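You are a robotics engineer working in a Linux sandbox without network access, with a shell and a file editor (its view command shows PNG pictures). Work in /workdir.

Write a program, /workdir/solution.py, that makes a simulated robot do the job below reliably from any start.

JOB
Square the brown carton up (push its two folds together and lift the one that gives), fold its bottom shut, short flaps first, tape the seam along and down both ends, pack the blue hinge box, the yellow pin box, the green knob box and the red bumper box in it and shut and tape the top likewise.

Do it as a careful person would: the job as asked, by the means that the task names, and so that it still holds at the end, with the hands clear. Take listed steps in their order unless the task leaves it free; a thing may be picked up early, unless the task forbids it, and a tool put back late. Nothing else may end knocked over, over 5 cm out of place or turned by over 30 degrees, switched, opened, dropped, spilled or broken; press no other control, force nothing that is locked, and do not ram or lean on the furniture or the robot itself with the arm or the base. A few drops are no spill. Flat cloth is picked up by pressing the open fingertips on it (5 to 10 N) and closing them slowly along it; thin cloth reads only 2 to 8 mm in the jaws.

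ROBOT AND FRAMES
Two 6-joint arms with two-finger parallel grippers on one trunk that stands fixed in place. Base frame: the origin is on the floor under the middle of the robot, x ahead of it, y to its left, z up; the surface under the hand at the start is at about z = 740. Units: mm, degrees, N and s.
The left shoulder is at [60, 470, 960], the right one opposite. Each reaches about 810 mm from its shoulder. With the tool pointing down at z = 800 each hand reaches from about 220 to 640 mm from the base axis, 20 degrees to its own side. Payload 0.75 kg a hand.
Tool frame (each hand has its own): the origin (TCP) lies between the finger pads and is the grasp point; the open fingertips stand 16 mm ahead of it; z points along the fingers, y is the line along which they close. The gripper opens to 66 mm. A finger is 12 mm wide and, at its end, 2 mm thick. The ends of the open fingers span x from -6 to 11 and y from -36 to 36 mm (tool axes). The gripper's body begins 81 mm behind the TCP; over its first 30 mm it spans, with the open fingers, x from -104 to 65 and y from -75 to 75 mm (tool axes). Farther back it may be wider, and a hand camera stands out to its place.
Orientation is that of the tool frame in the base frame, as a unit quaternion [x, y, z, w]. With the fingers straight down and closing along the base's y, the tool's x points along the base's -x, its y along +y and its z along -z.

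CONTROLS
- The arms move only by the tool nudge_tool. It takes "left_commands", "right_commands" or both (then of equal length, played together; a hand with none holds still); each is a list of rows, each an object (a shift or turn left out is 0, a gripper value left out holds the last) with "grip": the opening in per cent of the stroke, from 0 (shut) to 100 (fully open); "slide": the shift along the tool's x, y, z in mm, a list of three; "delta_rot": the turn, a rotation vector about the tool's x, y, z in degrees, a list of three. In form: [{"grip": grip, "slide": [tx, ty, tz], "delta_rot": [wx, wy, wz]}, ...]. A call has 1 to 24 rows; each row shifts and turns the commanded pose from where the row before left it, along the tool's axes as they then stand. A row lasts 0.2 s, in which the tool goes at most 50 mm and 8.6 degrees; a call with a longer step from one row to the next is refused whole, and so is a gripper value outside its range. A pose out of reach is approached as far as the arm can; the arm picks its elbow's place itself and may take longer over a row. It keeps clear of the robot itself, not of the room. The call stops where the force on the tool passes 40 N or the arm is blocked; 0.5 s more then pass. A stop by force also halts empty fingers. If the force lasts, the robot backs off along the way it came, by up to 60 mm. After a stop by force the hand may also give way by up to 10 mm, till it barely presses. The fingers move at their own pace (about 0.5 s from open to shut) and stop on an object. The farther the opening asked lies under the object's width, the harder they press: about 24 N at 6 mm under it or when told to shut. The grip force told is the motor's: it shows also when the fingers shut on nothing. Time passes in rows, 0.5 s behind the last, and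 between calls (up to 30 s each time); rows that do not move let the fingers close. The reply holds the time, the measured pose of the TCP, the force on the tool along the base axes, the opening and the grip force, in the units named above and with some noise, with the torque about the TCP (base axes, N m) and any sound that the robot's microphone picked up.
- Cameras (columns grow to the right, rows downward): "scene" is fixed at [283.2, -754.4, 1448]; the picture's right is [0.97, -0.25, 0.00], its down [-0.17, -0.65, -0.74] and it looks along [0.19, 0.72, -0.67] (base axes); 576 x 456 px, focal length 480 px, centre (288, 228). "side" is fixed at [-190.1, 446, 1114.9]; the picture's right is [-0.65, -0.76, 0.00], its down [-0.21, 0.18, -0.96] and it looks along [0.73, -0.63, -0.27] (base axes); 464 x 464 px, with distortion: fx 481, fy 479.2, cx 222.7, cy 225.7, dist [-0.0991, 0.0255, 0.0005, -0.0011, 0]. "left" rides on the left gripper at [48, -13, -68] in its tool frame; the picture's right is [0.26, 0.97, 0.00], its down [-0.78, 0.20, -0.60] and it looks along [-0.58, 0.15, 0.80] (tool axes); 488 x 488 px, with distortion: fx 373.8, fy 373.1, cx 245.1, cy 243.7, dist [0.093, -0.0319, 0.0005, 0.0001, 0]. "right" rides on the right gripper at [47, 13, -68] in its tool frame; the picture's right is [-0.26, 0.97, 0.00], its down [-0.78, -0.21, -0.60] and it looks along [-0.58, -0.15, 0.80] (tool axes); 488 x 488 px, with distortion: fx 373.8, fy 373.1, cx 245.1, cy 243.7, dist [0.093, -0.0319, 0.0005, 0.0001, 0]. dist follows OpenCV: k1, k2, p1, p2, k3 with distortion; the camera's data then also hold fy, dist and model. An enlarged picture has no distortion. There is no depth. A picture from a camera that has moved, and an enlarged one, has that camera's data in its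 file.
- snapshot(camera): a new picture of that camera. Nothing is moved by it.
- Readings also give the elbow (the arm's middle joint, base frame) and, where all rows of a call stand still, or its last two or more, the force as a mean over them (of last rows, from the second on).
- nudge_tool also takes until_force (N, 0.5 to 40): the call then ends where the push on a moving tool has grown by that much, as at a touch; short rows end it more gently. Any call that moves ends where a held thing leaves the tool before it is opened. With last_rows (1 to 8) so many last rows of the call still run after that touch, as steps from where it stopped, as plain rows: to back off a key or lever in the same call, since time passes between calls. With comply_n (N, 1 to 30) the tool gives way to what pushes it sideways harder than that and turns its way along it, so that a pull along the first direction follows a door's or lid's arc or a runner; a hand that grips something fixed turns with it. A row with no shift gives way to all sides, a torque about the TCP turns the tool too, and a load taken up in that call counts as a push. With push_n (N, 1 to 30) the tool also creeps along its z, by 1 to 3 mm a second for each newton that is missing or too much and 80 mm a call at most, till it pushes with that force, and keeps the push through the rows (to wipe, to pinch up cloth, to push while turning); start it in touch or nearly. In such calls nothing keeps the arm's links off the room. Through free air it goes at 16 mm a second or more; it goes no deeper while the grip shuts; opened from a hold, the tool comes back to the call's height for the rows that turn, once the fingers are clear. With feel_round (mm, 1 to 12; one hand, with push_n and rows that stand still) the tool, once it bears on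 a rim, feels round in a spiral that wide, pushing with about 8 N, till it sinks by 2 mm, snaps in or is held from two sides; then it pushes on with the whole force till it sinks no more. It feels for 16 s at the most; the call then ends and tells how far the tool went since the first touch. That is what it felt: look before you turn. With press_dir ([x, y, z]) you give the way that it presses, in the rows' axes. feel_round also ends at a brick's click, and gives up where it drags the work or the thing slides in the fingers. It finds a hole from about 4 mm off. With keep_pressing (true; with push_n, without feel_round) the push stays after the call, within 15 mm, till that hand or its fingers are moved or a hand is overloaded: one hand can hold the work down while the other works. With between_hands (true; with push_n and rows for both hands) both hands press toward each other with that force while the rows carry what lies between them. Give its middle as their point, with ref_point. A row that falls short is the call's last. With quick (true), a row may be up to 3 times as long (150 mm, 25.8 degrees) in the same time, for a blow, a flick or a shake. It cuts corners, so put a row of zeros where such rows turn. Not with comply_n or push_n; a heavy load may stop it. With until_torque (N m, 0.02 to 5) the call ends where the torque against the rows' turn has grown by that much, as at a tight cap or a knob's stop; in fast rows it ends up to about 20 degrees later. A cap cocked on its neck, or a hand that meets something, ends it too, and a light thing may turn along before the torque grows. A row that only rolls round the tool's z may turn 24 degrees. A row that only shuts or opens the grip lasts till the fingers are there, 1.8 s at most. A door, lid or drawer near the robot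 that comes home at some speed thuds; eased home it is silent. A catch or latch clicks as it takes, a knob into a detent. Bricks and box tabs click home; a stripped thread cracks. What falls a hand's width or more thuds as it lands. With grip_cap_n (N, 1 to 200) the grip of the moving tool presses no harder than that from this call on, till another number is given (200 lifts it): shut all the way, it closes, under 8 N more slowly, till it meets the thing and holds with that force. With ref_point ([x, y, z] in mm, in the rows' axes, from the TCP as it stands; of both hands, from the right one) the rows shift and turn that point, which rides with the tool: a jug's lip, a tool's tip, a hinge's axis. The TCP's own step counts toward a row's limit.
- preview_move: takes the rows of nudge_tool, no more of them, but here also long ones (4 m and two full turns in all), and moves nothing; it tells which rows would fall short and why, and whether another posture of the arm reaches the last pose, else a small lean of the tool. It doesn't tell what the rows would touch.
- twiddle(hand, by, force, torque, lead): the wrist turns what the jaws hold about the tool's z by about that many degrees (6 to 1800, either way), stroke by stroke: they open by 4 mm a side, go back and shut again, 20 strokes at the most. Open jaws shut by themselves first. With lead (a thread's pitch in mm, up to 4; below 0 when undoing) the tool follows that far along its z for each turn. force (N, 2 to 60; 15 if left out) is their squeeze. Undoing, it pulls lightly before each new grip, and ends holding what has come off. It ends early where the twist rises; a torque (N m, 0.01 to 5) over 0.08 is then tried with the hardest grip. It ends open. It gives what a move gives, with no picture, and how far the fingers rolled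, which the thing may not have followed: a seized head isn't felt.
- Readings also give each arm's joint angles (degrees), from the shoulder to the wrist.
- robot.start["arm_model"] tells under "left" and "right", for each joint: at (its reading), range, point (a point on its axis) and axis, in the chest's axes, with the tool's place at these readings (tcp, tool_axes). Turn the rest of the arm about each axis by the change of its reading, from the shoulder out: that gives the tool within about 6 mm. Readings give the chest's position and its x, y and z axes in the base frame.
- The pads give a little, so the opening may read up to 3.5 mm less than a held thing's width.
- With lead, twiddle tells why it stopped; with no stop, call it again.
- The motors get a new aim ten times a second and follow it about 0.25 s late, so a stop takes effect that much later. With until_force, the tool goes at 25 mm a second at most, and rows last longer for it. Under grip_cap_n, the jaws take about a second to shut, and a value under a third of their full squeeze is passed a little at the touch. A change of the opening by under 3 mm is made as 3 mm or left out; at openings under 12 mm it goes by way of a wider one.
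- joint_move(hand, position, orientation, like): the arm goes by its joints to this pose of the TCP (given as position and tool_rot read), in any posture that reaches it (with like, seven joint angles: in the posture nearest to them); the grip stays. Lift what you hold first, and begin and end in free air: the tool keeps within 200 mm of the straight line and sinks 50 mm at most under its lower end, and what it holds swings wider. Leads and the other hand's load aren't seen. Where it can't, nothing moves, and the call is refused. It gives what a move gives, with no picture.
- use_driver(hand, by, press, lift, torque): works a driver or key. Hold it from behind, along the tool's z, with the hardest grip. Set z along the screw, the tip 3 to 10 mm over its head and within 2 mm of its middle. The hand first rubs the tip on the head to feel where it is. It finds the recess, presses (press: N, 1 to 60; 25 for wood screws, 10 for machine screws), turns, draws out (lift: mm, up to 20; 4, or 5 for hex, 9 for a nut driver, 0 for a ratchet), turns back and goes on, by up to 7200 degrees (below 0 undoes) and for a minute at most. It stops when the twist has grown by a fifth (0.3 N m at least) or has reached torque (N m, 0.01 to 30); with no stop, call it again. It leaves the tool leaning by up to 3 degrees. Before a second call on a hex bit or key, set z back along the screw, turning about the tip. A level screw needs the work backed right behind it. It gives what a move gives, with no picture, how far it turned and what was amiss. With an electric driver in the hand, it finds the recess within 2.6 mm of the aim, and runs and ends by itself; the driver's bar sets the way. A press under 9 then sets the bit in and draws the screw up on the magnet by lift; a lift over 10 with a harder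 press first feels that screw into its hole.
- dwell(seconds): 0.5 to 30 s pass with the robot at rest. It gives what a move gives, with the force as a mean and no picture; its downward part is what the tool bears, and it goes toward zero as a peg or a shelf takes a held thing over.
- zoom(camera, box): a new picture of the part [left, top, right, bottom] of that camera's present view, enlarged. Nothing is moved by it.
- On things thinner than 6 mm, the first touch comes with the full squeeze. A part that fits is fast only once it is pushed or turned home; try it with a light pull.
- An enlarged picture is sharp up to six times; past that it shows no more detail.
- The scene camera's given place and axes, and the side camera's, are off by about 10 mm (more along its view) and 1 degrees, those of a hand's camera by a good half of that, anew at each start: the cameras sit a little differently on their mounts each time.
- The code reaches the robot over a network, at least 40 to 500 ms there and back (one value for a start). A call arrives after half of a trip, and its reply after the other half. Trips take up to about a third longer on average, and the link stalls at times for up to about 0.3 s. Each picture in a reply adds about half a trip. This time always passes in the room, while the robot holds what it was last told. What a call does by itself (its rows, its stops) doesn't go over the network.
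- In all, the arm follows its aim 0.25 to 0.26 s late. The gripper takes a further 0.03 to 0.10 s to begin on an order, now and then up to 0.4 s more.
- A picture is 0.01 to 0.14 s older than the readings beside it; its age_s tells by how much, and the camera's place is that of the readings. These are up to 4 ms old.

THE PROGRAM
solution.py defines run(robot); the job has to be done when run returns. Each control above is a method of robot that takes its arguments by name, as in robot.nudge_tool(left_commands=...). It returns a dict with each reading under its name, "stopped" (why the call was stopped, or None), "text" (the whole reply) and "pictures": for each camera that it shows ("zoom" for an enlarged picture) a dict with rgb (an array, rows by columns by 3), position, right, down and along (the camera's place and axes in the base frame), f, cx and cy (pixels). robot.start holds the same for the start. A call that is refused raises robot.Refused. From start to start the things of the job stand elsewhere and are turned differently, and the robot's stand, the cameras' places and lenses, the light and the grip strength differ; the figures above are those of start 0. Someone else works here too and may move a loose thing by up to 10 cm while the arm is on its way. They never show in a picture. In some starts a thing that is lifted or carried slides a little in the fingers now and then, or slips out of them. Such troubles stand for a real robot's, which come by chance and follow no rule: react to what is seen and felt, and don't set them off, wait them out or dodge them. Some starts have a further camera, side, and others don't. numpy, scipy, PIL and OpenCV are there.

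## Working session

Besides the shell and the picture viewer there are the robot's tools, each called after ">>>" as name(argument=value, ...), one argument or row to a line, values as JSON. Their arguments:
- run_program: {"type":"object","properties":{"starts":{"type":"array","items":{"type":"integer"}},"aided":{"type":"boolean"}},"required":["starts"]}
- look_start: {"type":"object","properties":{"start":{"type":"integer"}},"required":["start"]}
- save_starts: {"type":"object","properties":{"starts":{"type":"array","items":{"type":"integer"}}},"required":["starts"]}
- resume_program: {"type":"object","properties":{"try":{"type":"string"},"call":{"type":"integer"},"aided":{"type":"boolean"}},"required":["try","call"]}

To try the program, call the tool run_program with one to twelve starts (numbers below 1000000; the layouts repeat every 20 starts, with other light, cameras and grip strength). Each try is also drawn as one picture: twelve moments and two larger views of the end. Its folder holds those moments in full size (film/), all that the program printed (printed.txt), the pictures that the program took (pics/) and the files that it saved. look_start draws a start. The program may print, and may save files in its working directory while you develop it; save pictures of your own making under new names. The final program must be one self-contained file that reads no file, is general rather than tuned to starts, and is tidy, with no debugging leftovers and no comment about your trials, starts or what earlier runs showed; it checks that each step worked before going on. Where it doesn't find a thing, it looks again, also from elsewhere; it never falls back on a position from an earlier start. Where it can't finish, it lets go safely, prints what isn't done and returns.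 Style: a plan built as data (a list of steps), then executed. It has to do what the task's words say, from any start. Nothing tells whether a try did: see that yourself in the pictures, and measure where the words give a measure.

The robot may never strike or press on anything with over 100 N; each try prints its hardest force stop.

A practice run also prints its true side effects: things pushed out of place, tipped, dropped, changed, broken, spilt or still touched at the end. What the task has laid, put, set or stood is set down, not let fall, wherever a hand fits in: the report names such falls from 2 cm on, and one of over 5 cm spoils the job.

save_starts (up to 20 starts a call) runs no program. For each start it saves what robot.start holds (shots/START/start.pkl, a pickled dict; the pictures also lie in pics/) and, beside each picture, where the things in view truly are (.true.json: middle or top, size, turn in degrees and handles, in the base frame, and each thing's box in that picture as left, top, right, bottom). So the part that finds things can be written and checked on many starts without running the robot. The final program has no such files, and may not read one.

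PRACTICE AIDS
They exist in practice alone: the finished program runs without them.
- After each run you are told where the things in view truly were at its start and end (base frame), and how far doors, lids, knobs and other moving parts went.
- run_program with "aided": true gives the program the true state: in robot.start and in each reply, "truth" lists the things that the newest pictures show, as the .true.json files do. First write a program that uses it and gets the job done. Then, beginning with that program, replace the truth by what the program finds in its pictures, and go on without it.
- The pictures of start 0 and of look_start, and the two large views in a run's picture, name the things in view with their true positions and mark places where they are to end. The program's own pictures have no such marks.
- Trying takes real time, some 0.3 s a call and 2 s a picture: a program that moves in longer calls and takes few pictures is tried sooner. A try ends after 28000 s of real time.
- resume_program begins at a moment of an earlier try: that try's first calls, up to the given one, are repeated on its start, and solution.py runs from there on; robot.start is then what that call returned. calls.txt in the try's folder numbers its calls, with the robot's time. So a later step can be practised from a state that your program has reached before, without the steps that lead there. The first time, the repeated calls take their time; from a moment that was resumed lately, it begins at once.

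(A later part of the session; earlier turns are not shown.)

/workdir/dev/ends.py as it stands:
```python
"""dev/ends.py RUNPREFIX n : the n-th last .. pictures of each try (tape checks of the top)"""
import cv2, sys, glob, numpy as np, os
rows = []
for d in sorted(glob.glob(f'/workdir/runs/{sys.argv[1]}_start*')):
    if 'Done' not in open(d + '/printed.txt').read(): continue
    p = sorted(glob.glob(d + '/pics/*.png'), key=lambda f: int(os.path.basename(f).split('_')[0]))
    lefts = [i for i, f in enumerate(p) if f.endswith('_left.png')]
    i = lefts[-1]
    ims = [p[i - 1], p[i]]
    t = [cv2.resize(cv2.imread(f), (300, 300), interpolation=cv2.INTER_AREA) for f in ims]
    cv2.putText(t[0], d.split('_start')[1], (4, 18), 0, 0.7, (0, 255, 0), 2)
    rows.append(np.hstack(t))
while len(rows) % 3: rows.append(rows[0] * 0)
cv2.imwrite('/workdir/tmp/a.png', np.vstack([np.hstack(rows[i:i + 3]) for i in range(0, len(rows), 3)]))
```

View /workdir/tmp/a.png

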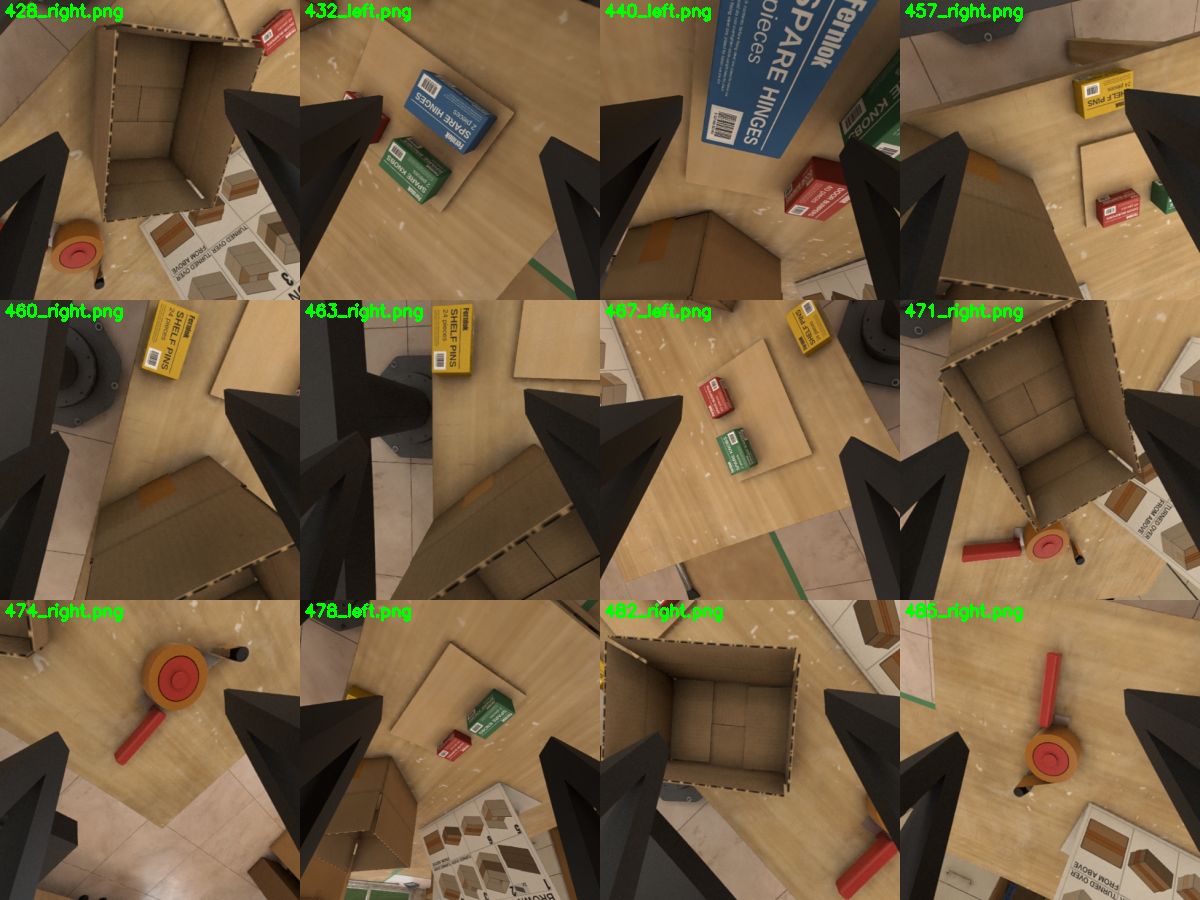

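```bash
cd /workdir && python3 - <<'E'
import cv2,glob,os,numpy as np
fs=[f for f in sorted(glob.glob('runs/114_start941/pics/*.png'),key=lambda f:int(os.path.basename(f).split('_')[0])) if 69<=int(os.path.basename(f).split('_')[0])<=141][:8]
ims=[]
for f in fs:
    i=cv2.resize(cv2.imread(f),(280,280),interpolation=cv2.INTER_AREA); cv2.putText(i,os.path.basename(f),(4,16),0,.55,(0,255,0),2); ims.append(i)
while len(ims)%4: ims.append(ims[0]*0)
cv2.imwrite('tmp/a.png',np.vstack([np.hstack(ims[i:i+4]) for i in range(0,len(ims),4)]))
E
sed -n 1,175p src/50_erect.py
```

```text
# ---------------------------------------------------------------- squaring and moving the carton

def fingertip(point, along, camera, finger=0, width=66.0):
    """The tool's pose with the end of its fingers (finger 1 or -1: of that one alone) at a point."""
    R = axes(along, x=camera)
    return Pose(point - R @ vec(3, finger * (width / 2 + 1), 16), R)


def down(heading, pitch):
    return unit(heading) * cos(pitch) - Z * sin(pitch)


def at_level(point, z):
    return vec(point[0], point[1], z)


def slide_flat(job, goal):
    """Press both hands' fingertips on the flat carton and slide it; from far off the right hand does it alone."""
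    rig, start = job.rig, job.carton.pose
    path = [start.toward(goal, share) for share in np.linspace(0, 1, 5)]

    def ease(tip):
        way = [pose @ tip for pose in (start + 50 * Z, *path, goal + 50 * Z)]
        return min(15, *[rig.ease("left", poses, but=("carton", "table")) for poses in (way, way[1:], way[-2::-1])])

    lefts = [fingertip(vec(x, x / 28 - 7.8, 40), cos(pitch) * ry(-heading) @ -X + sin(pitch) * Y, -Y)
             for x, pitch, heading in product((130, 100, 160), (60, 50, 70), (25, 10, 40))]
    tips = {"left": max(lefts, key=ease), "right": fingertip(vec(-110, -6.5, 0), Y, Z)}
    if ease(tips["left"]) < 3:
        tips = {"right": fingertip(-6.5 * Y, Y, Z)}
    ways = {hand: [pose @ tip for pose in path] for hand, tip in tips.items()}
    pulls = {hand: (way[-1].p - way[0].p) * 2 / max(10, norm(way[-1].p - way[0].p)) for hand, way in ways.items()}
    for hand, way in ways.items():
        rig.grip(hand, 0)
        rig.travel(hand, way[0] + 50 * Z, *way, way[-1] + 50 * Z)
    rig.move_both({h: [way[0] + 10 * Z] for h, way in ways.items()})
    rig.move_both({h: [way[0], way[0].pushing(-6 * Z)] for h, way in ways.items()}, step=5)
    rig.move_both({h: [pose.pushing(pulls[h] - 6 * Z) for pose in way] for h, way in ways.items()}, step=12, swing=3)
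    note(job, "slid")
    rig.move_both({h: [way[-1], way[-1] + 50 * Z] for h, way in ways.items()}, step=15)
    job.carton.pose = goal
    rig.park("left")


def bring_flat(job, goal):
    """Bring the flat carton to where both hands reach its folds."""
    for _ in range(6):
        shift, twist = see(job, job.carton).gap(goal)
        if shift < 10 and twist < 3.5:
            return
        slide_flat(job, goal)
    raise Failed("the flat carton does not slide into place")


class Folds:
    """The two hands at the flat carton's folds, as the angle between its walls opens from 2 degrees."""

    def __init__(self, job):
        self.rig, pose = job.rig, job.carton.pose
        self.left, _, self.front = pose.R.T
        self.angle = 90 - job.carton.skew
        self.hinge = at_level(pose.p, TABLE) + self.left * (Carton.HALF_LENGTH + Carton.HALF_WIDTH * cos(self.angle))
        self.hinge += self.hinge - self.low_fold(self.angle)
        self.raised = dict.fromkeys(HANDS, 0.0)   # how much too high each hand feels the table

    def low_fold(self, angle):
        """It is pushed to the right as the carton opens, to where both hands can clamp the tube."""
        return self.hinge - self.left * np.interp(angle, (25, 70), (0, 100))

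    def high_fold(self, angle):
        return (self.low_fold(angle) + (Carton.CARD + 2 * Carton.HALF_WIDTH * sin(angle)) * Z
                - 2 * (Carton.HALF_LENGTH + Carton.HALF_WIDTH * cos(angle)) * self.left)

    def stop(self, angle, out=0.0, up=0.0):
        up = up + self.raised["left"] + np.interp(angle, (20, 45), (2.5, 7))
        point = self.low_fold(angle) + (1 + out) * self.left + up * Z
        return fingertip(point, down(-self.left, np.interp(angle, (40, 70), (66, 42))), self.front, 1, 2)

    def lift(self, angle, out=0.0, up=0.0):
        point = self.high_fold(angle) - out * self.left + (self.raised["right"] + up) * Z
        return fingertip(point, down(self.left, 70), self.front, -1)

    def feel_table(self):
        """The folds only give where they are pushed within 2 mm of their creases."""
        rig, height = self.rig, self.high_fold(2)[2] - TABLE - 0.4

        def touch(up):
            return {"left": self.stop(2, 12, up - 1.7), "right": self.lift(2, 14, up - height)}

        rig.grip("left", 0)
        rig.travel("left", touch(60)["left"], self.stop(2), self.stop(97))
        rig.travel("right", touch(60)["right"], self.lift(2), self.lift(90), self.lift(134))
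        rig.move_both({h: [pose] for h, pose in touch(10).items()}, step=15)
        rig.move_both({h: [pose, pose.pushing(-6 * Z)] for h, pose in touch(-2).items()}, step=4)
        note(self.job, "touch firm")
        rig.move_both({h: [pose.pushing(-3 * Z)] for h, pose in touch(-1).items()}, step=4)
        note(self.job, "touch light")
        self.raised = {h: rig.pose(h).p[2] - pose.p[2] for h, pose in touch(0).items()}

    def squeeze(self, angles, forces):
        paths = {"left": [], "right": []}
        for angle, force in zip(angles, forces):
            push = (force * unit(self.low_fold(angle) + Carton.CARD * Z - self.high_fold(angle))
                    - np.interp(angle, (70, 90), (0, 3)) * Z)
            press = np.interp(angle, (20, 45), (4, 1))
            paths["left"].append(self.stop(angle).pushing(-(push @ self.left) * self.left - press * Z))
            paths["right"].append(self.lift(angle).pushing(push))
        self.rig.move_both(paths, step=6)
        self.angle = angles[-1]

    def span(self):
        return norm(self.rig.pose("left")(vec(3, 2, 16)) - self.rig.pose("right")(vec(3, -34, 16)))

    def prise(self, force):
        """Squeeze and lift; True if the folds came as much nearer to each other as they must."""
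        angle = self.angle
        self.rig.move_both({"left": [self.stop(angle, 10).pushing(-3 * Z)], "right": [self.lift(angle, 10)]}, step=5)
        self.rig.settle(["right"], 0.8)
        self.squeeze((angle, angle), (4, force))
        before = self.span()
        angles = np.linspace(angle, max(angle + 5, 36), 8)[1:]
        forces = np.interp(angles, (12, 25, 50), (force, 10, 7))
        self.squeeze(angles, forces)
        nearer = np.diff([norm(self.high_fold(a) - self.low_fold(a)) for a in (angles[-1], angle)])[0]
        note(self.job, f"opening: nearer {before - self.span():.1f} of {nearer:.1f} raised {np.array(list(self.raised.values()))}")
        if abs(before - self.span() - nearer) < 10:
            return True
        self.squeeze([*angles[::-1], angle], [7] * len(angles) + [0])
        self.rig.move_both({"left": [self.stop(angle, 10), self.stop(angle, 10, 60)],
                            "right": [self.lift(angle, 10), self.lift(angle, 10, 60)]}, step=15)
        return False

    def overbend(self, until):
        """The walls spring back by some 45 degrees, so they are held that far past square for a while."""
        rig, left = self.rig, self.left
        self.squeeze([a for a in (42, 48, 55, 62, 70, 80, 90) if a > self.angle] + [97], [7] * 8)
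        rig.move("right", self.lift(97).pushing(2 * left - 8 * Z))
        rig.move("left", self.stop(97, 10), self.stop(97, 40, 60), self.stop(97, 150, 150))
        rig.move("right", *[self.lift(a).pushing(np.interp(a, (97, 125), (2, 0)) * left
                                                 - np.interp(a, (97, 125), (8, 5)) * Z)
                            for a in np.linspace(97, until, 9)], step=10)
        rig.wait(4)
        note(self.job, "overbent")
        back = [self.lift(a).pushing(-np.interp(a, (88, 135), (0, 5)) * Z) for a in np.linspace(until, 88, 10)]
        rig.move("right", *back, self.lift(88, 30, 10), self.lift(88, 100, 60), step=10)


def square_up(job, place):
    """Push the two folds together, lift the right one and bend the walls past square."""
    carton = job.carton
    for higher, force in ((0, 18), (-2, 22), (2, 22), (0, 26)):
        if abs(carton.skew) <= 15:
            return
        if carton.skew > 70:
            bring_flat(job, place)
        folds = Folds(job)
        folds.job = job
        folds.feel_table()
        folds.raised["right"] += higher
        if folds.prise(force if folds.angle < 12 else 10):
            break
        job.rig.park("left")
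        see(job, carton)
    else:
        raise Failed("the carton does not open")
    folds.overbend(134)
    carton.pose = Pose(folds.low_fold(90) - Carton.HALF_LENGTH * folds.left + Carton.FLANK * Z, carton.pose.R)
    carton.skew = 0.0
    see(job, job.carton)
    if abs(carton.skew) > 15:
        raise Failed("the carton does not stay square")
```

View /workdir/tmp/a.png

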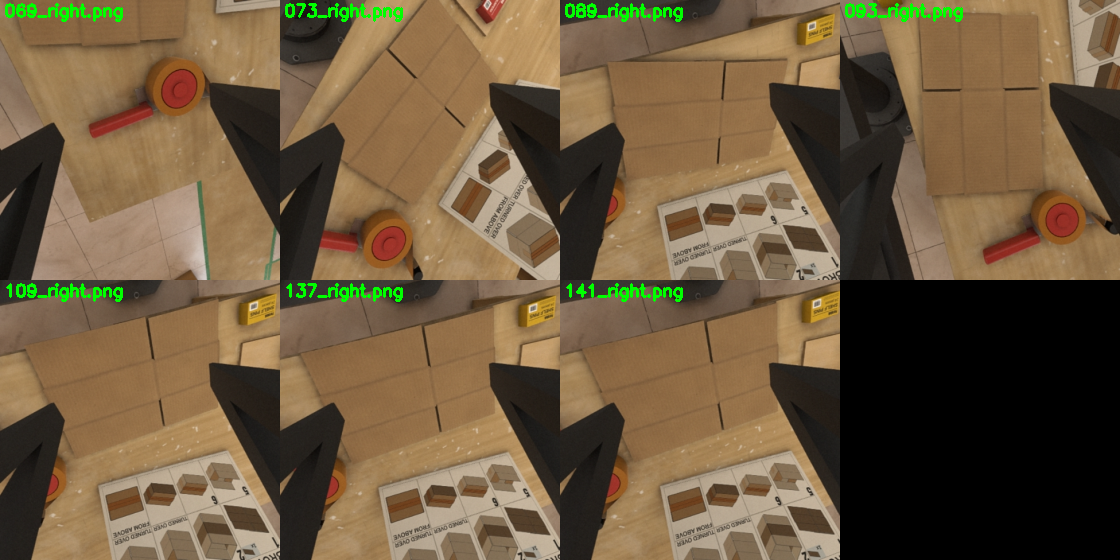

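```bash
cd /workdir && cmp solution.py final_v3.py && echo same && python3 dev/ends.py 114 && cat src/65_pack.py
```

```text
same


# ---------------------------------------------------------------- packing

RELAYS = [vec(x, y, 0) for y in (-48, -62, -34) for x in (222, 210)]   # beside the carton's left end


def box_grasp(box, camera, lean):
    return fingertip((box.size[2] - 17) * Z, ry(lean) @ -Z, camera * X)


def box_way(job, hand, box, heading, lift, way, grasps):
    """The handiest grasp on a box, and the tool's poses that lift the box and take it along this way."""
    if box.pose.R[:, 0] @ heading < 0:
        box.pose = box.pose @ Pose(R=rz(180))
    ways = [(grasp, [pose @ grasp for pose in (box.pose, box.pose + lift * Z, *way)]) for grasp in grasps]
    return max(ways, key=lambda way: min(20, job.rig.arms[hand].room(way[1])))


def way_to_relay(job, box):
    """To the spot that both hands reach best."""
    there, but, ways = copy(box), (box.name, "table"), []
    for relay in RELAYS:
        there.pose = spot = Pose(at_level(job.carton.pose(relay), TABLE - 1), job.carton.pose.R)
        grasp, way = box_way(job, "left", box, Y, 65, [spot + 75 * Z, spot + 20 * Z, spot],
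                             [box_grasp(box, 1, lean) for lean in (15, 25, 35)])
        ease = min(job.rig.ease("left", way[::-1], but), job.rig.ease("right", way_into_carton(job, there)[1], but))
        ways.append((min(ease, 15), grasp, way))
    return max(ways, key=lambda way: way[0])[1:]


def way_into_carton(job, box):
    (x, y), carton = box.seat, job.carton.pose
    tilt, floor = 14 * np.sign(y), Carton.FLOOR - 1.5   # tilted, the hand clears the long flaps
    way = [carton @ Pose((x, y * share, floor + up + box.breadth / 2 * abs(sin(tilt * share))), rx(tilt * share))
           for up, share in ((208, 0), (123, 0), (65, 0), (47, 1), (0, 1))]
    return box_way(job, "right", box, carton.R[:, 0], 215, way, [box_grasp(box, -1, -11 * np.sign(x))])


def move_box(job, hand, box, find_way, paces):
    """Grip a box and take it along its way; if the hand is held up, it puts the box back. Returns the way."""
    rig = job.rig
    grasp, way = take(job, hand, box, lambda: find_way(job, box), min(66, box.breadth + 18), 14)
    way[0] = box.pose @ grasp
    try:
        for reached, (pose, step) in enumerate(zip(way[1:], paces)):
            rig.move(hand, pose, step=step, swing=4 + step / 12)
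            if rig.width(hand) < box.breadth - 8:
                raise Failed(f"the {box.name} has slipped out")
            if step > paces[min(reached + 1, len(paces) - 1)]:
                rig.settle([hand], 1.5)
        note(job, "set down")
    except Failed:
        if rig.width(hand) > box.breadth - 8:
            rig.move(hand, *way[reached::-1], step=15, swing=5)
        else:
            box.fallen = True
        raise
    finally:
        box.pose, rig.blocks[box.name] = rig.pose(hand) @ grasp.inv(), box
        box.rest()
        rig.grip(hand, box.breadth + 8, grip_cap_n=200)
    return way


def packed(job, box):
    """Whether the box, if it was last had over the carton, shows in it from above."""
    rig, pose = job.rig, job.carton.pose
    if (np.abs(pose.inv()(box.pose.p)[:2]) > (Carton.END + 40, Carton.FLANK + 40)).any():
        return False
    rig.blocks.pop(box.name, None)
    inside = pose(list(product(range(-112, 113, 5), range(-77, 78, 5), [Carton.FLOOR + box.size[2]])))
    for x in (-62, -35):
        rig.travel("right", pose @ fingertip(vec(x, 0, Carton.RIM + 40), ry(11) @ -Z, -X))
        rig.wait()
        area = 25 * Picture(rig.look("right")).painted(inside, box.tint).sum()
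        note(job, f"out {area / box.size[0] / box.size[1]:.2f}")
        if area > box.size[0] * box.size[1] / 4:
            return True
    return False


def pack_box(job, name):
    """The right hand packs a box; the left one first brings it nearer if need be."""
    rig, box = job.rig, job.boxes[name]
    if packed(job, box):
        return
    if rig.arms["right"].room(way_into_carton(job, box)[1]) < 8:
        way = move_box(job, "left", box, way_to_relay, (25, 25, 25, 6))
        rig.move("left", way[-1] + 80 * Z, step=25)
        rig.park("left")
    way = move_box(job, "right", box, way_into_carton, (35, 35, 35, 10, 10, 10))
    rig.move("right", *way[:1:-1], step=15, swing=5)
    if not packed(job, box):
        raise Failed(f"the {name} does not show in the carton")
```

View /workdir/tmp/a.png

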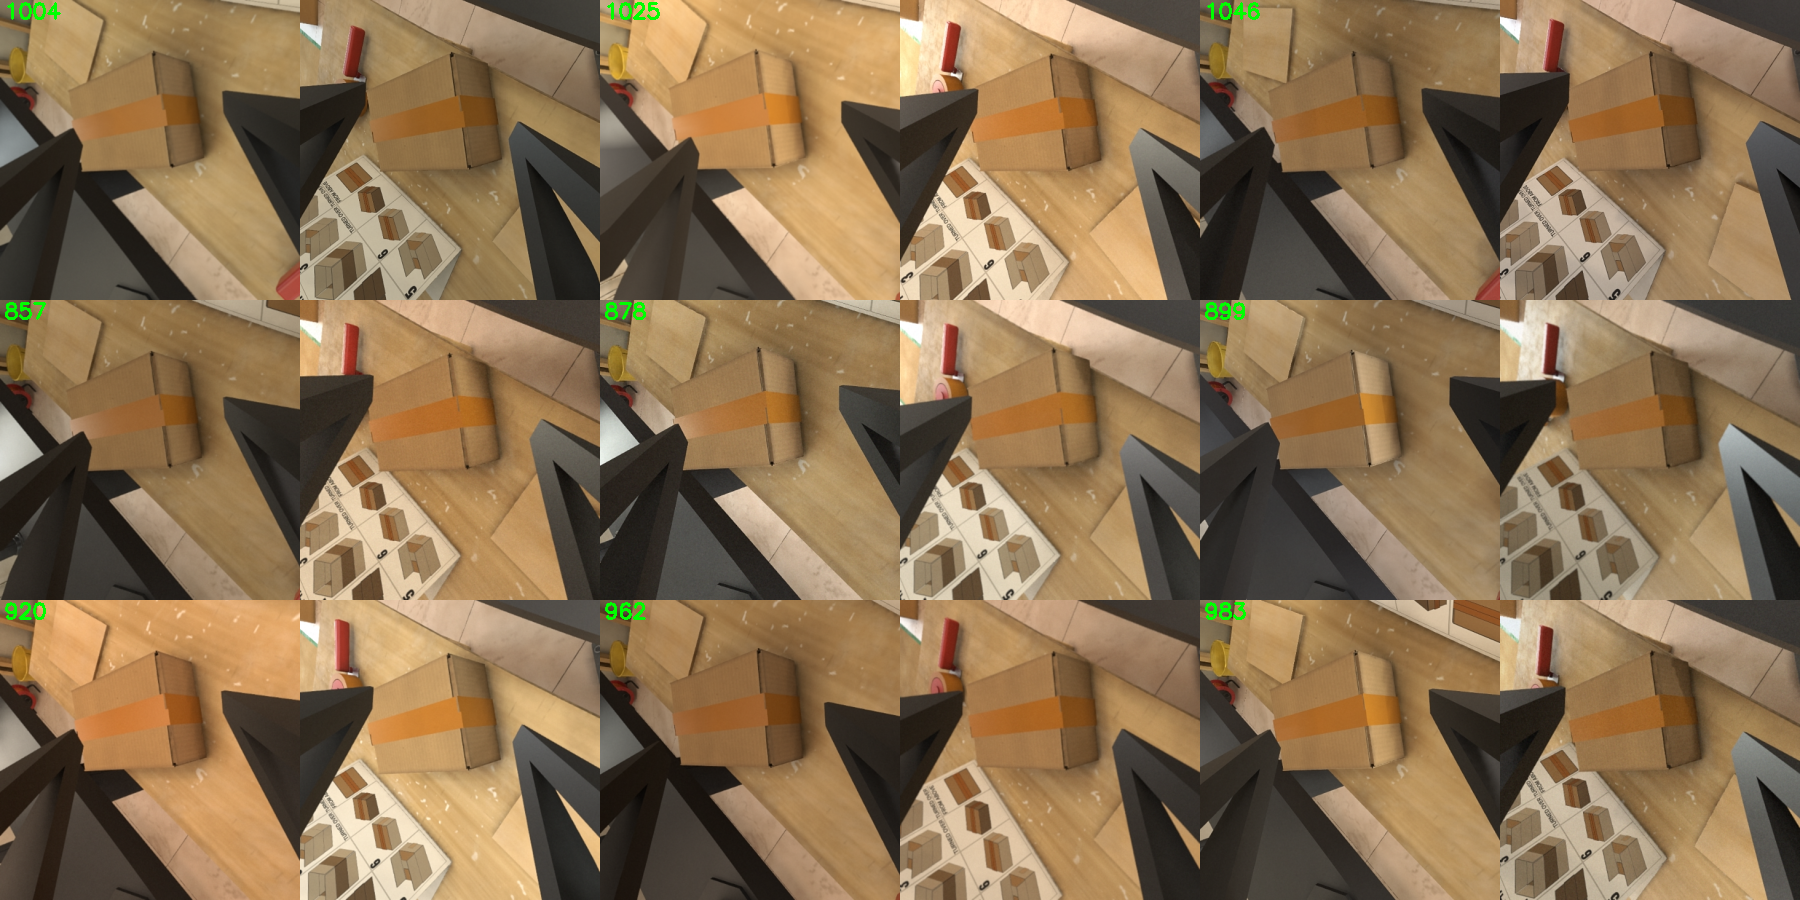

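```bash
cd /workdir && cat src/90_plan.py && cat src/40_see.py
```

```text
# ---------------------------------------------------------------- the plan

class Job:
    """What the steps know and hand on."""

    def __init__(self, robot):
        self.rig = Rig(robot)
        self.carton = Carton(placed(0, 0, TABLE + 6.5, 90, -90), Carton.FLAT)
        self.gun = Gun(Pose((TABLE + Gun.HEIGHT) * Z))
        self.gun_home = None      # where the gun lay
        self.hold = None          # the gun's pose in the right tool's frame, while it is held
        self.wedged = False       # the right hand, between the short flaps
        self.flaps_held = False   # by the left hand, till the tape holds them
        self.boxes = {name: Box(name, *facts) for name, *facts in BOXES}
        self.rig.blocks.update(FURNITURE)


def get_ready(job):
    rig = job.rig
    for hand in HANDS:
        rig.jump(hand, rig.PARKED[hand])
    views = survey(rig)
    pairs = match_views(views)
    fit_joint_zeros(rig, views, pairs)
    spots = matched_spots(views, pairs)
    lift = (TABLE - table_height(spots)) * Z
    rig.shift(lift)
    note(job, f"lift {lift[2]:.1f}")
    rig.blocks["board"] = standing_board(spots + lift)
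    things = [job.carton, job.gun, *job.boxes.values()]
    find(job, things)
    rig.blocks.update({thing.name: thing for thing in things})


def look_at_carton(job):
    see(job, job.carton)


def shut_and_tape(end, place):
    return [[("bring the carton into place", drag, place),
             (f"hold the {end}'s short flaps flat", wedge_short_flaps),
             (f"fold the {end}'s far flap", fold_far_flap),
             (f"fold the {end}'s near flap", fold_near_flap)],
            [(f"hold the {end} shut", hold_flaps),
             ("take the tape gun", take_gun),
             (f"tape the {end}'s first end", tape_first_end),
             (f"tape the {end}'s seam", tape_seam),
             (f"tape the {end}'s last end", tape_last_end),
             ("put the tape gun back", put_gun_back),
             (f"check the {end}'s tape", check_tape)],
            [("see that the tape gun lies where it did", check_gun)]]


FLAT_PLACE = placed(381, -245, TABLE + 6.5, 90, -90)
PACKING_PLACE = placed(398, -203, TABLE + Carton.LID, 130)
ATTEMPTS = 6

# Stages of steps (what, function, arguments); when a step fails, its stage is begun again.
PLAN = [
    [("set the arms and find the things", get_ready)],
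    [("square the carton up", square_up, FLAT_PLACE)],
    [("stand it bottom up", stand_up, placed(385, -170, TABLE + Carton.RIM, 90))],
    [("fold the bottom's short flaps", fold_short_flaps)],
    *shut_and_tape("bottom", placed(385, -185, TABLE + Carton.RIM, 129)),
    [("lay the carton on its side", tip_over, placed(440, -230, TABLE + Carton.FLANK, 105, -90))],
    [("stand it on its bottom", raise_up, placed(394, -203, TABLE + Carton.LID, 130))],
    [("bring the carton into place", drag, PACKING_PLACE)],
    *[[(f"pack the {name}", pack_box, name)] for name, *_ in BOXES],
    [("look at the packed carton", look_at_carton), ("fold the top's short flaps", fold_short_flaps)],
    *shut_and_tape("top", PACKING_PLACE),
]


def let_go(job):
    """Put the gun back and draw the hands away; the left one stays if the flaps need it."""
    rig = job.rig
    with suppress(Failed):
        put_gun_back(job)
    free = [hand for hand, busy in (("left", job.flaps_held), ("right", job.hold)) if not (busy or rig.parked(hand))]
    with suppress(Failed):
        rig.move_both({hand: [rig.aimed(hand).pushing(0 * Z)] for hand in free or ["right"]}, step=3)
    for hand in free:
        with suppress(Failed):
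            if hand == "right" and job.wedged:
                pull_wedge(job)
            rig.grip(hand, max(40, rig.width(hand)), grip_cap_n=200)
            rig.back_off(hand)
            rig.park(hand)
    if not job.flaps_held:
        job.carton.spring_back()


def attempt(job, stage, again):
    """Go through a stage's steps; True if they all worked."""
    what = "look at the carton"
    try:
        if again and Carton.name in job.rig.blocks:
            look_at_carton(job)
        for what, step, *arguments in stage:
            step(job, *arguments)
    except Failed as why:
        print(f"Could not {what}: {why}.")
        let_go(job)
        return False
    return True


def run(robot):
    job = Job(robot)
    for number, stage in enumerate(PLAN):
        if not any(attempt(job, stage, again) for again in range(ATTEMPTS)):
            job.flaps_held = False
            let_go(job)
            print("Not done:", "; ".join(what for stage in PLAN[number:] for what, *_ in stage))
            return
    print("Done: the carton is packed and taped at both ends.")


# ---------------------------------------------------------------- looking

def viewpoints(rig, hand, points, distance, but):
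    """Postures from which a hand's camera has a free view of these points, the handiest first."""
    arm, target, postures, costs = rig.arms[hand], points.mean(0), [], []
    for bearing, slope, roll in product(range(0, 360, 30), (50, 65, 80), range(0, 360, 45)):
        along = -rz(bearing) @ ry(-slope) @ X
        camera = Pose(target - distance * along, axes(along, y=-Z) @ rz(roll) @ rx(-9))
        for room, q in arm.ways([camera @ arm.camera.inv()]):
            if room > 8 and abs(q[4]) > 15:
                postures.append(q)
                costs.append(np.abs(q - rig.joints(hand)) @ (2, 1, 1, 0.5, 0.5, 0.4) + 3 * abs(slope - 65))
    found, solids, other = [], rig.solids(but), rig.balls(OTHER[hand])
    for q, cost, room in zip(postures, costs, rig.clearance(hand, postures) if postures else []):
        if room > 35:
            eye = (arm.tool(q) @ arm.camera).p
            found.append((cost + 1000 * (behind_balls(eye, points, *other) | behind(eye, points, solids)).mean(), q))
    return [q for _, q in sorted(found, key=lambda pair: pair[0])]


def look_at(rig, hand, points, eyes, but=(), distance=280):
    """A picture of these points, taken well away from the `eyes` so far, or None if there is no such place."""
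    distance = max(distance, 2.1 * np.linalg.norm(points - points.mean(0), axis=1).max())
    if rig.width(hand) < 60:
        rig.grip(hand, 66)
    for q in viewpoints(rig, hand, points, distance, but):
        eye = (rig.arms[hand].tool(q) @ rig.arms[hand].camera).p
        if all(norm(eye - other) > distance / 3 for other in eyes):
            eyes.append(eye)
            rig.go(hand, q)
            rig.wait()
            return Picture(rig.look(hand))
    return None


def recognise(picture, thing, around=None, to_beat=0.0):
    """Update a thing from a picture; it is sought near where it was, or widely around a spot.

    Returns how well it fits there, or 0 if it is not seen.
    """
    if around is None:
        fits = [picture.locate(side, 114, range(-30, 31, 5)) for side in thing.sides()]
    else:
        shift = np.r_[(around - thing.pose.p)[:2], 0, 0, 0, 0]
        fits = [picture.locate(side.moved(shift), 240, thing.turns) for side in thing.sides()]
    found = max(fits, key=lambda fit: picture.quality(fit) + 0.02 * (fit is fits[0]))
    quality, (table, half) = picture.quality(found), FURNITURE["table"].solids()[0]
    overhang = (np.abs(corners(found.solids()) - table.p) - half)[:, :2].max(0)
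    if quality < max(thing.plain, to_beat) or around is not None and (overhang > (70, 0)).any():
        return 0.0
    vars(thing).update(vars(found))
    thing.rest()
    return quality


def find(job, things, hands=HANDS):
    """Look over the table, part by part and from new sides each round, till all these things are seen."""
    rig, seen = job.rig, dict.fromkeys(things, 0.0)
    parts = [(hand, vec(450, y, TABLE), []) for hand, y in (("left", 130), ("right", -220), ("right", -560))]
    for _ in range(3):
        for hand, spot, eyes in parts:
            doubtful = [thing for thing in things if seen[thing] < thing.sure]
            picture = doubtful and hand in hands and look_at(rig, hand, spot + CORNERS * (160, 160, 0), eyes)
            if picture:
                for thing in doubtful:
                    seen[thing] = recognise(picture, thing, spot, seen[thing]) or seen[thing]
                # The gun's red handle looks much like a box.
                seen.update({box: 0.0 for box in things if isinstance(box, Box) and job.gun.covers(box.pose.p)})
                if hand == "left":
                    rig.park(hand)
        if all(seen.values()):
            return
    raise Failed(f"the {min(seen, key=seen.get).name} is nowhere to be seen")


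def see(job, thing, hand="right"):
    """Look at a thing till a picture bears out what is known of it; returns its pose."""
    eyes = []
    for attempt in range(5):
        expected = corners(thing.solids())
        picture = look_at(job.rig, hand, expected, eyes, but=(thing.name,))
        if picture and recognise(picture, thing):
            if np.linalg.norm(corners(thing.solids()) - expected, axis=-1).max() < 35:
                return thing.pose
        elif attempt == 2:
            find(job, [thing], [h for h in HANDS if h == hand or job.rig.parked(h)])
            eyes = []
    raise Failed(f"the {thing.name} is not to be seen as it should be")


def glance(job, thing, hand):
    """Look at a thing from close by, where the hand is; True if it is still about where it was."""
    picture = Picture(job.rig.look(hand))
    starts = [thing.moved(np.r_[shift, 0, 0, 0]) for shift in [0 * X, *CORNERS * (4, 4, 6)]]
    found = picture.polish(max((picture.fit(start) for start in starts), key=picture.quality))
    if picture.quality(found) < thing.plain or max(found.pose.gap(thing.pose)) > 14:
        return False
    thing.pose = Pose(found.pose.p, rz(found.pose.yaw - thing.pose.yaw) @ thing.pose.R)
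    return True


def take(job, hand, thing, choose, opening, squeeze):
    """Grip a thing from above, with a last look on the way down, since it may have been moved meanwhile.

    `choose()` gives the tool's pose on the thing and the poses that are to follow; its last answer is returned.
    """
    rig = job.rig
    for _ in range(5):
        see(job, thing, hand)
        grasp, onward = choose()
        rig.grip(hand, opening, grip_cap_n=200)
        up = axes((thing.pose @ grasp).R[:, 1], x=Z)[:, 0]   # square to the line along which the fingers close
        rig.travel(hand, thing.pose @ grasp + 90 * up, thing.pose @ grasp, *onward)
        rig.move(hand, thing.pose @ grasp + 45 * up, step=20)
        rig.settle([hand], 1.2)
        rig.wait()
        if glance(job, thing, hand):
            rig.move(hand, thing.pose @ grasp + 30 * up, thing.pose @ grasp, step=10)
            note(job, "at the thing")
            if abs(rig.grip(hand, 0, grip_cap_n=squeeze) - thing.breadth) < thing.leeway:
                note(job, f"gripped {rig.width(hand):.1f}")
                rig.blocks.pop(thing.name, None)
                return grasp, onward
            note(job, f"not gripped {rig.width(hand):.1f}")
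            rig.grip(hand, opening, grip_cap_n=200)
        rig.move(hand, rig.aimed(hand) + 70 * up, step=20)
    raise Failed(f"the {hand} hand does not get hold of the {thing.name}")


def cant(turns):
    """By how many degrees a gun with these axes is rolled from lying flat or standing on edge, as it mostly does."""
    return (atan2(turns[..., 2, 1], turns[..., 2, 2]) + 45) % 90 - 45


def gun_guesses(pictures, around):
    """Poses near a spot in which the gun best covers what has its colours in all these pictures."""
    def glow(kind, points):
        return np.mean([picture.read(picture.glow[kind], points) for picture in pictures], 0)

    grid = np.mgrid[-300:301:8, -300:301:8, 10:330:8].reshape(3, -1).T + at_level(around, TABLE)
    votes, random = glow(0, grid).astype(float) ** 6 + 1e-12, np.random.default_rng(0)
    butts, turns = random.choice(grid, 6000, p=votes / votes.sum()), Rotation.random(6000, 0).as_matrix()
    for size in np.geomspace(14, 2, 12):
        red, beside, tape = [butts[:, None] + np.einsum("nij,mj->nmi", turns, points - Gun.BUTT)
                             for points in (LooseGun.RED, LooseGun.BESIDE, LooseGun.TAPE)]
        merit = (glow(0, red) + glow(1, red)).mean(1) / 2 - glow(0, beside).mean(1) + glow(1, tape).mean(1)
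        sunk = np.hstack([red, tape])[..., 2].min(1) < TABLE - 8
        best = np.argsort(sunk + np.abs(cant(turns)) / 200 - merit)[:1000]
        marks = np.hstack([red[best, 0], tape[best, 0], tape[best, 12], tape[best, -1]])
        best = best[~np.triu(cdist(marks, marks) < 4 * size + 10, 1).any(0)][:40]   # of like ones only the first
        poses = [Pose(butts[i], turns[i]) for i in best[:8]]
        best = np.repeat(best, 60)
        noise = size * random.normal(size=(len(best), 6)) * (0.7, 0.7, 0.7, 2, 0.7, 0.7)
        noise[::60] = 0
        butts = butts[best] + noise[:, :3]
        turns = turns[best] @ Rotation.from_rotvec(noise[:, 3:], degrees=True).as_matrix()
    # Colours say little about the roll round the handle, so the likely ones are all tried.
    poses += [pose @ Pose(R=rx(angle - cant(pose.R))) for pose in poses[:4] for angle in range(0, 360, 90)]
    return [LooseGun(pose @ Pose(-Gun.BUTT)) for pose in poses]


def find_fallen_gun(job):
    """Look from several sides till a close view bears out how the gun lies."""
    def quality(guess):
        return np.mean([picture.quality(guess) for picture in pictures]) - abs(cant(guess.pose.R)) / 300

    for spot in (job.gun.pose.p, job.gun_home.p, job.carton.pose.p):
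        points, eyes, pictures, gun = at_level(spot, TABLE + 40) + CORNERS * (170, 170, 0), [], [], None
        for _ in range(6):
            picture = look_at(job.rig, "right", points, eyes, but=(Gun.name,))
            if not picture:
                break
            pictures = [picture, *pictures[:3]]
            if len(pictures) >= 3:
                was, guesses = gun, gun_guesses(pictures, spot) + [gun] * bool(gun)
                gun = max((picture.fit(guess, (20, 12, 6, 3), pictures[1:]) for guess in guesses), key=quality)
                note(job, f"loose {quality(gun):.2f} {picture.quality(gun):.2f} {gun.pose.p} {gun.pose.R[:, 2]}")
                if was and max(gun.pose.gap(was.pose)) < 20 and min(quality(gun), picture.quality(gun)) > gun.plain:
                    gun.fallen = False
                    return gun
                if quality(gun) > gun.plain / 2:
                    points = corners(gun.solids())
    raise Failed("the fallen tape gun is nowhere to be seen")


def table_height(spots):
    """The level at which most of the spots on the table lie."""
    levels = spots[(np.abs(spots - (600, -230, TABLE)) < (330, 550, 12)).all(1), 2]
    if len(levels) < 20:
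        return TABLE
    near = np.abs(levels - levels[:, None]) < 1.5
    return levels[near[near.sum(1).argmax()]].mean()


def standing_board(spots):
    """The room that the instruction board takes, from the spots that were matched above the table."""
    spots = spots[(spots[:, 2] > TABLE + 70) & (np.abs(spots - (700, -230, 900)) < (400, 600, 250)).all(1)]
    if len(spots) < 30:
        return Thing(Pose())
    for _ in range(5):
        middle, (_, _, R) = spots.mean(0), np.linalg.svd(spots - spots.mean(0), full_matrices=False)
        off = np.abs((spots - middle) @ R[2])
        spots = spots[off < max(8, 2 * off.mean())]
    R = axes(R[2], x=-Z)
    low, high = np.percentile((spots - middle) @ R, (0.5, 99.5), axis=0)
    return Thing(Pose(middle, R), cuboid(low - (35, 35, 6), high + (130, 35, 6)))


def fit_hold(job, view):
    """How the gun lies in the fingers, or None if it is not seen there; its springy twist is not kept."""
    tool = Pose(R=Gun.GRASP.R)
    view.pose, view.robot = tool @ job.rig.arms["right"].camera, (np.zeros((0, 3)), np.zeros(0))
    picture, was = Picture(view), Handle(tool @ job.hold @ Pose(Gun.GRASP.p))
    random, best = np.random.default_rng(0), was
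    push = job.rig.push["right"] @ job.rig.pose("right").R
    strained = abs(np.cross(job.hold(Gun.ROLLER), push) @ job.hold.R[:, 2]) > 300

    def merit(handle):   # it seldom pivots far, and twists only under a push across the roller
        roll, pivot, twist = turn_of(was.pose.R.T @ handle.pose.R)
        return picture.quality(handle) - 0.001 * abs(pivot) - 0.03 * (np.hypot(roll, twist) > 3.5 and not strained)

    for width in (0.2, 0.5, 1, 1, 1.4):
        starts = [was.moved(width * random.normal(size=6) * (7, 0, 3, 0, 9, 0) + (0, 0, 0, -roll * twist, 0, twist))
                  for twist in np.linspace(-14, 14, 9) for roll in (0, 0.8)]
        best = max([best] + [picture.fit(start, (24, 10, 4)) for start in starts], key=merit)
        best = picture.fit(best, (6, 3))
        if merit(best) > 0.225:
            break
    if picture.quality(best) < Handle.plain:
        return None
    roll, pivot, twist = turn_of(best.pose.R)
    if np.hypot(roll, twist) < 6:
        job.hold = tool.inv() @ Pose(best.pose.p * (1, 0, 1), ry(pivot)) @ Pose(-Gun.GRASP.p)
    return tool.inv() @ best.pose @ Pose(-Gun.GRASP.p)


def see_roller(job):
    """Look at the gun in the hand; returns where its roller is, from the middle of the carton's shut end."""
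    gun = fit_hold(job, job.rig.look("right"))
    if gun is None:
        raise Failed("the tape gun has slipped")
    return (job.carton.pose.inv() @ job.rig.pose("right") @ gun)(Gun.ROLLER) - Carton.LID * Z
```

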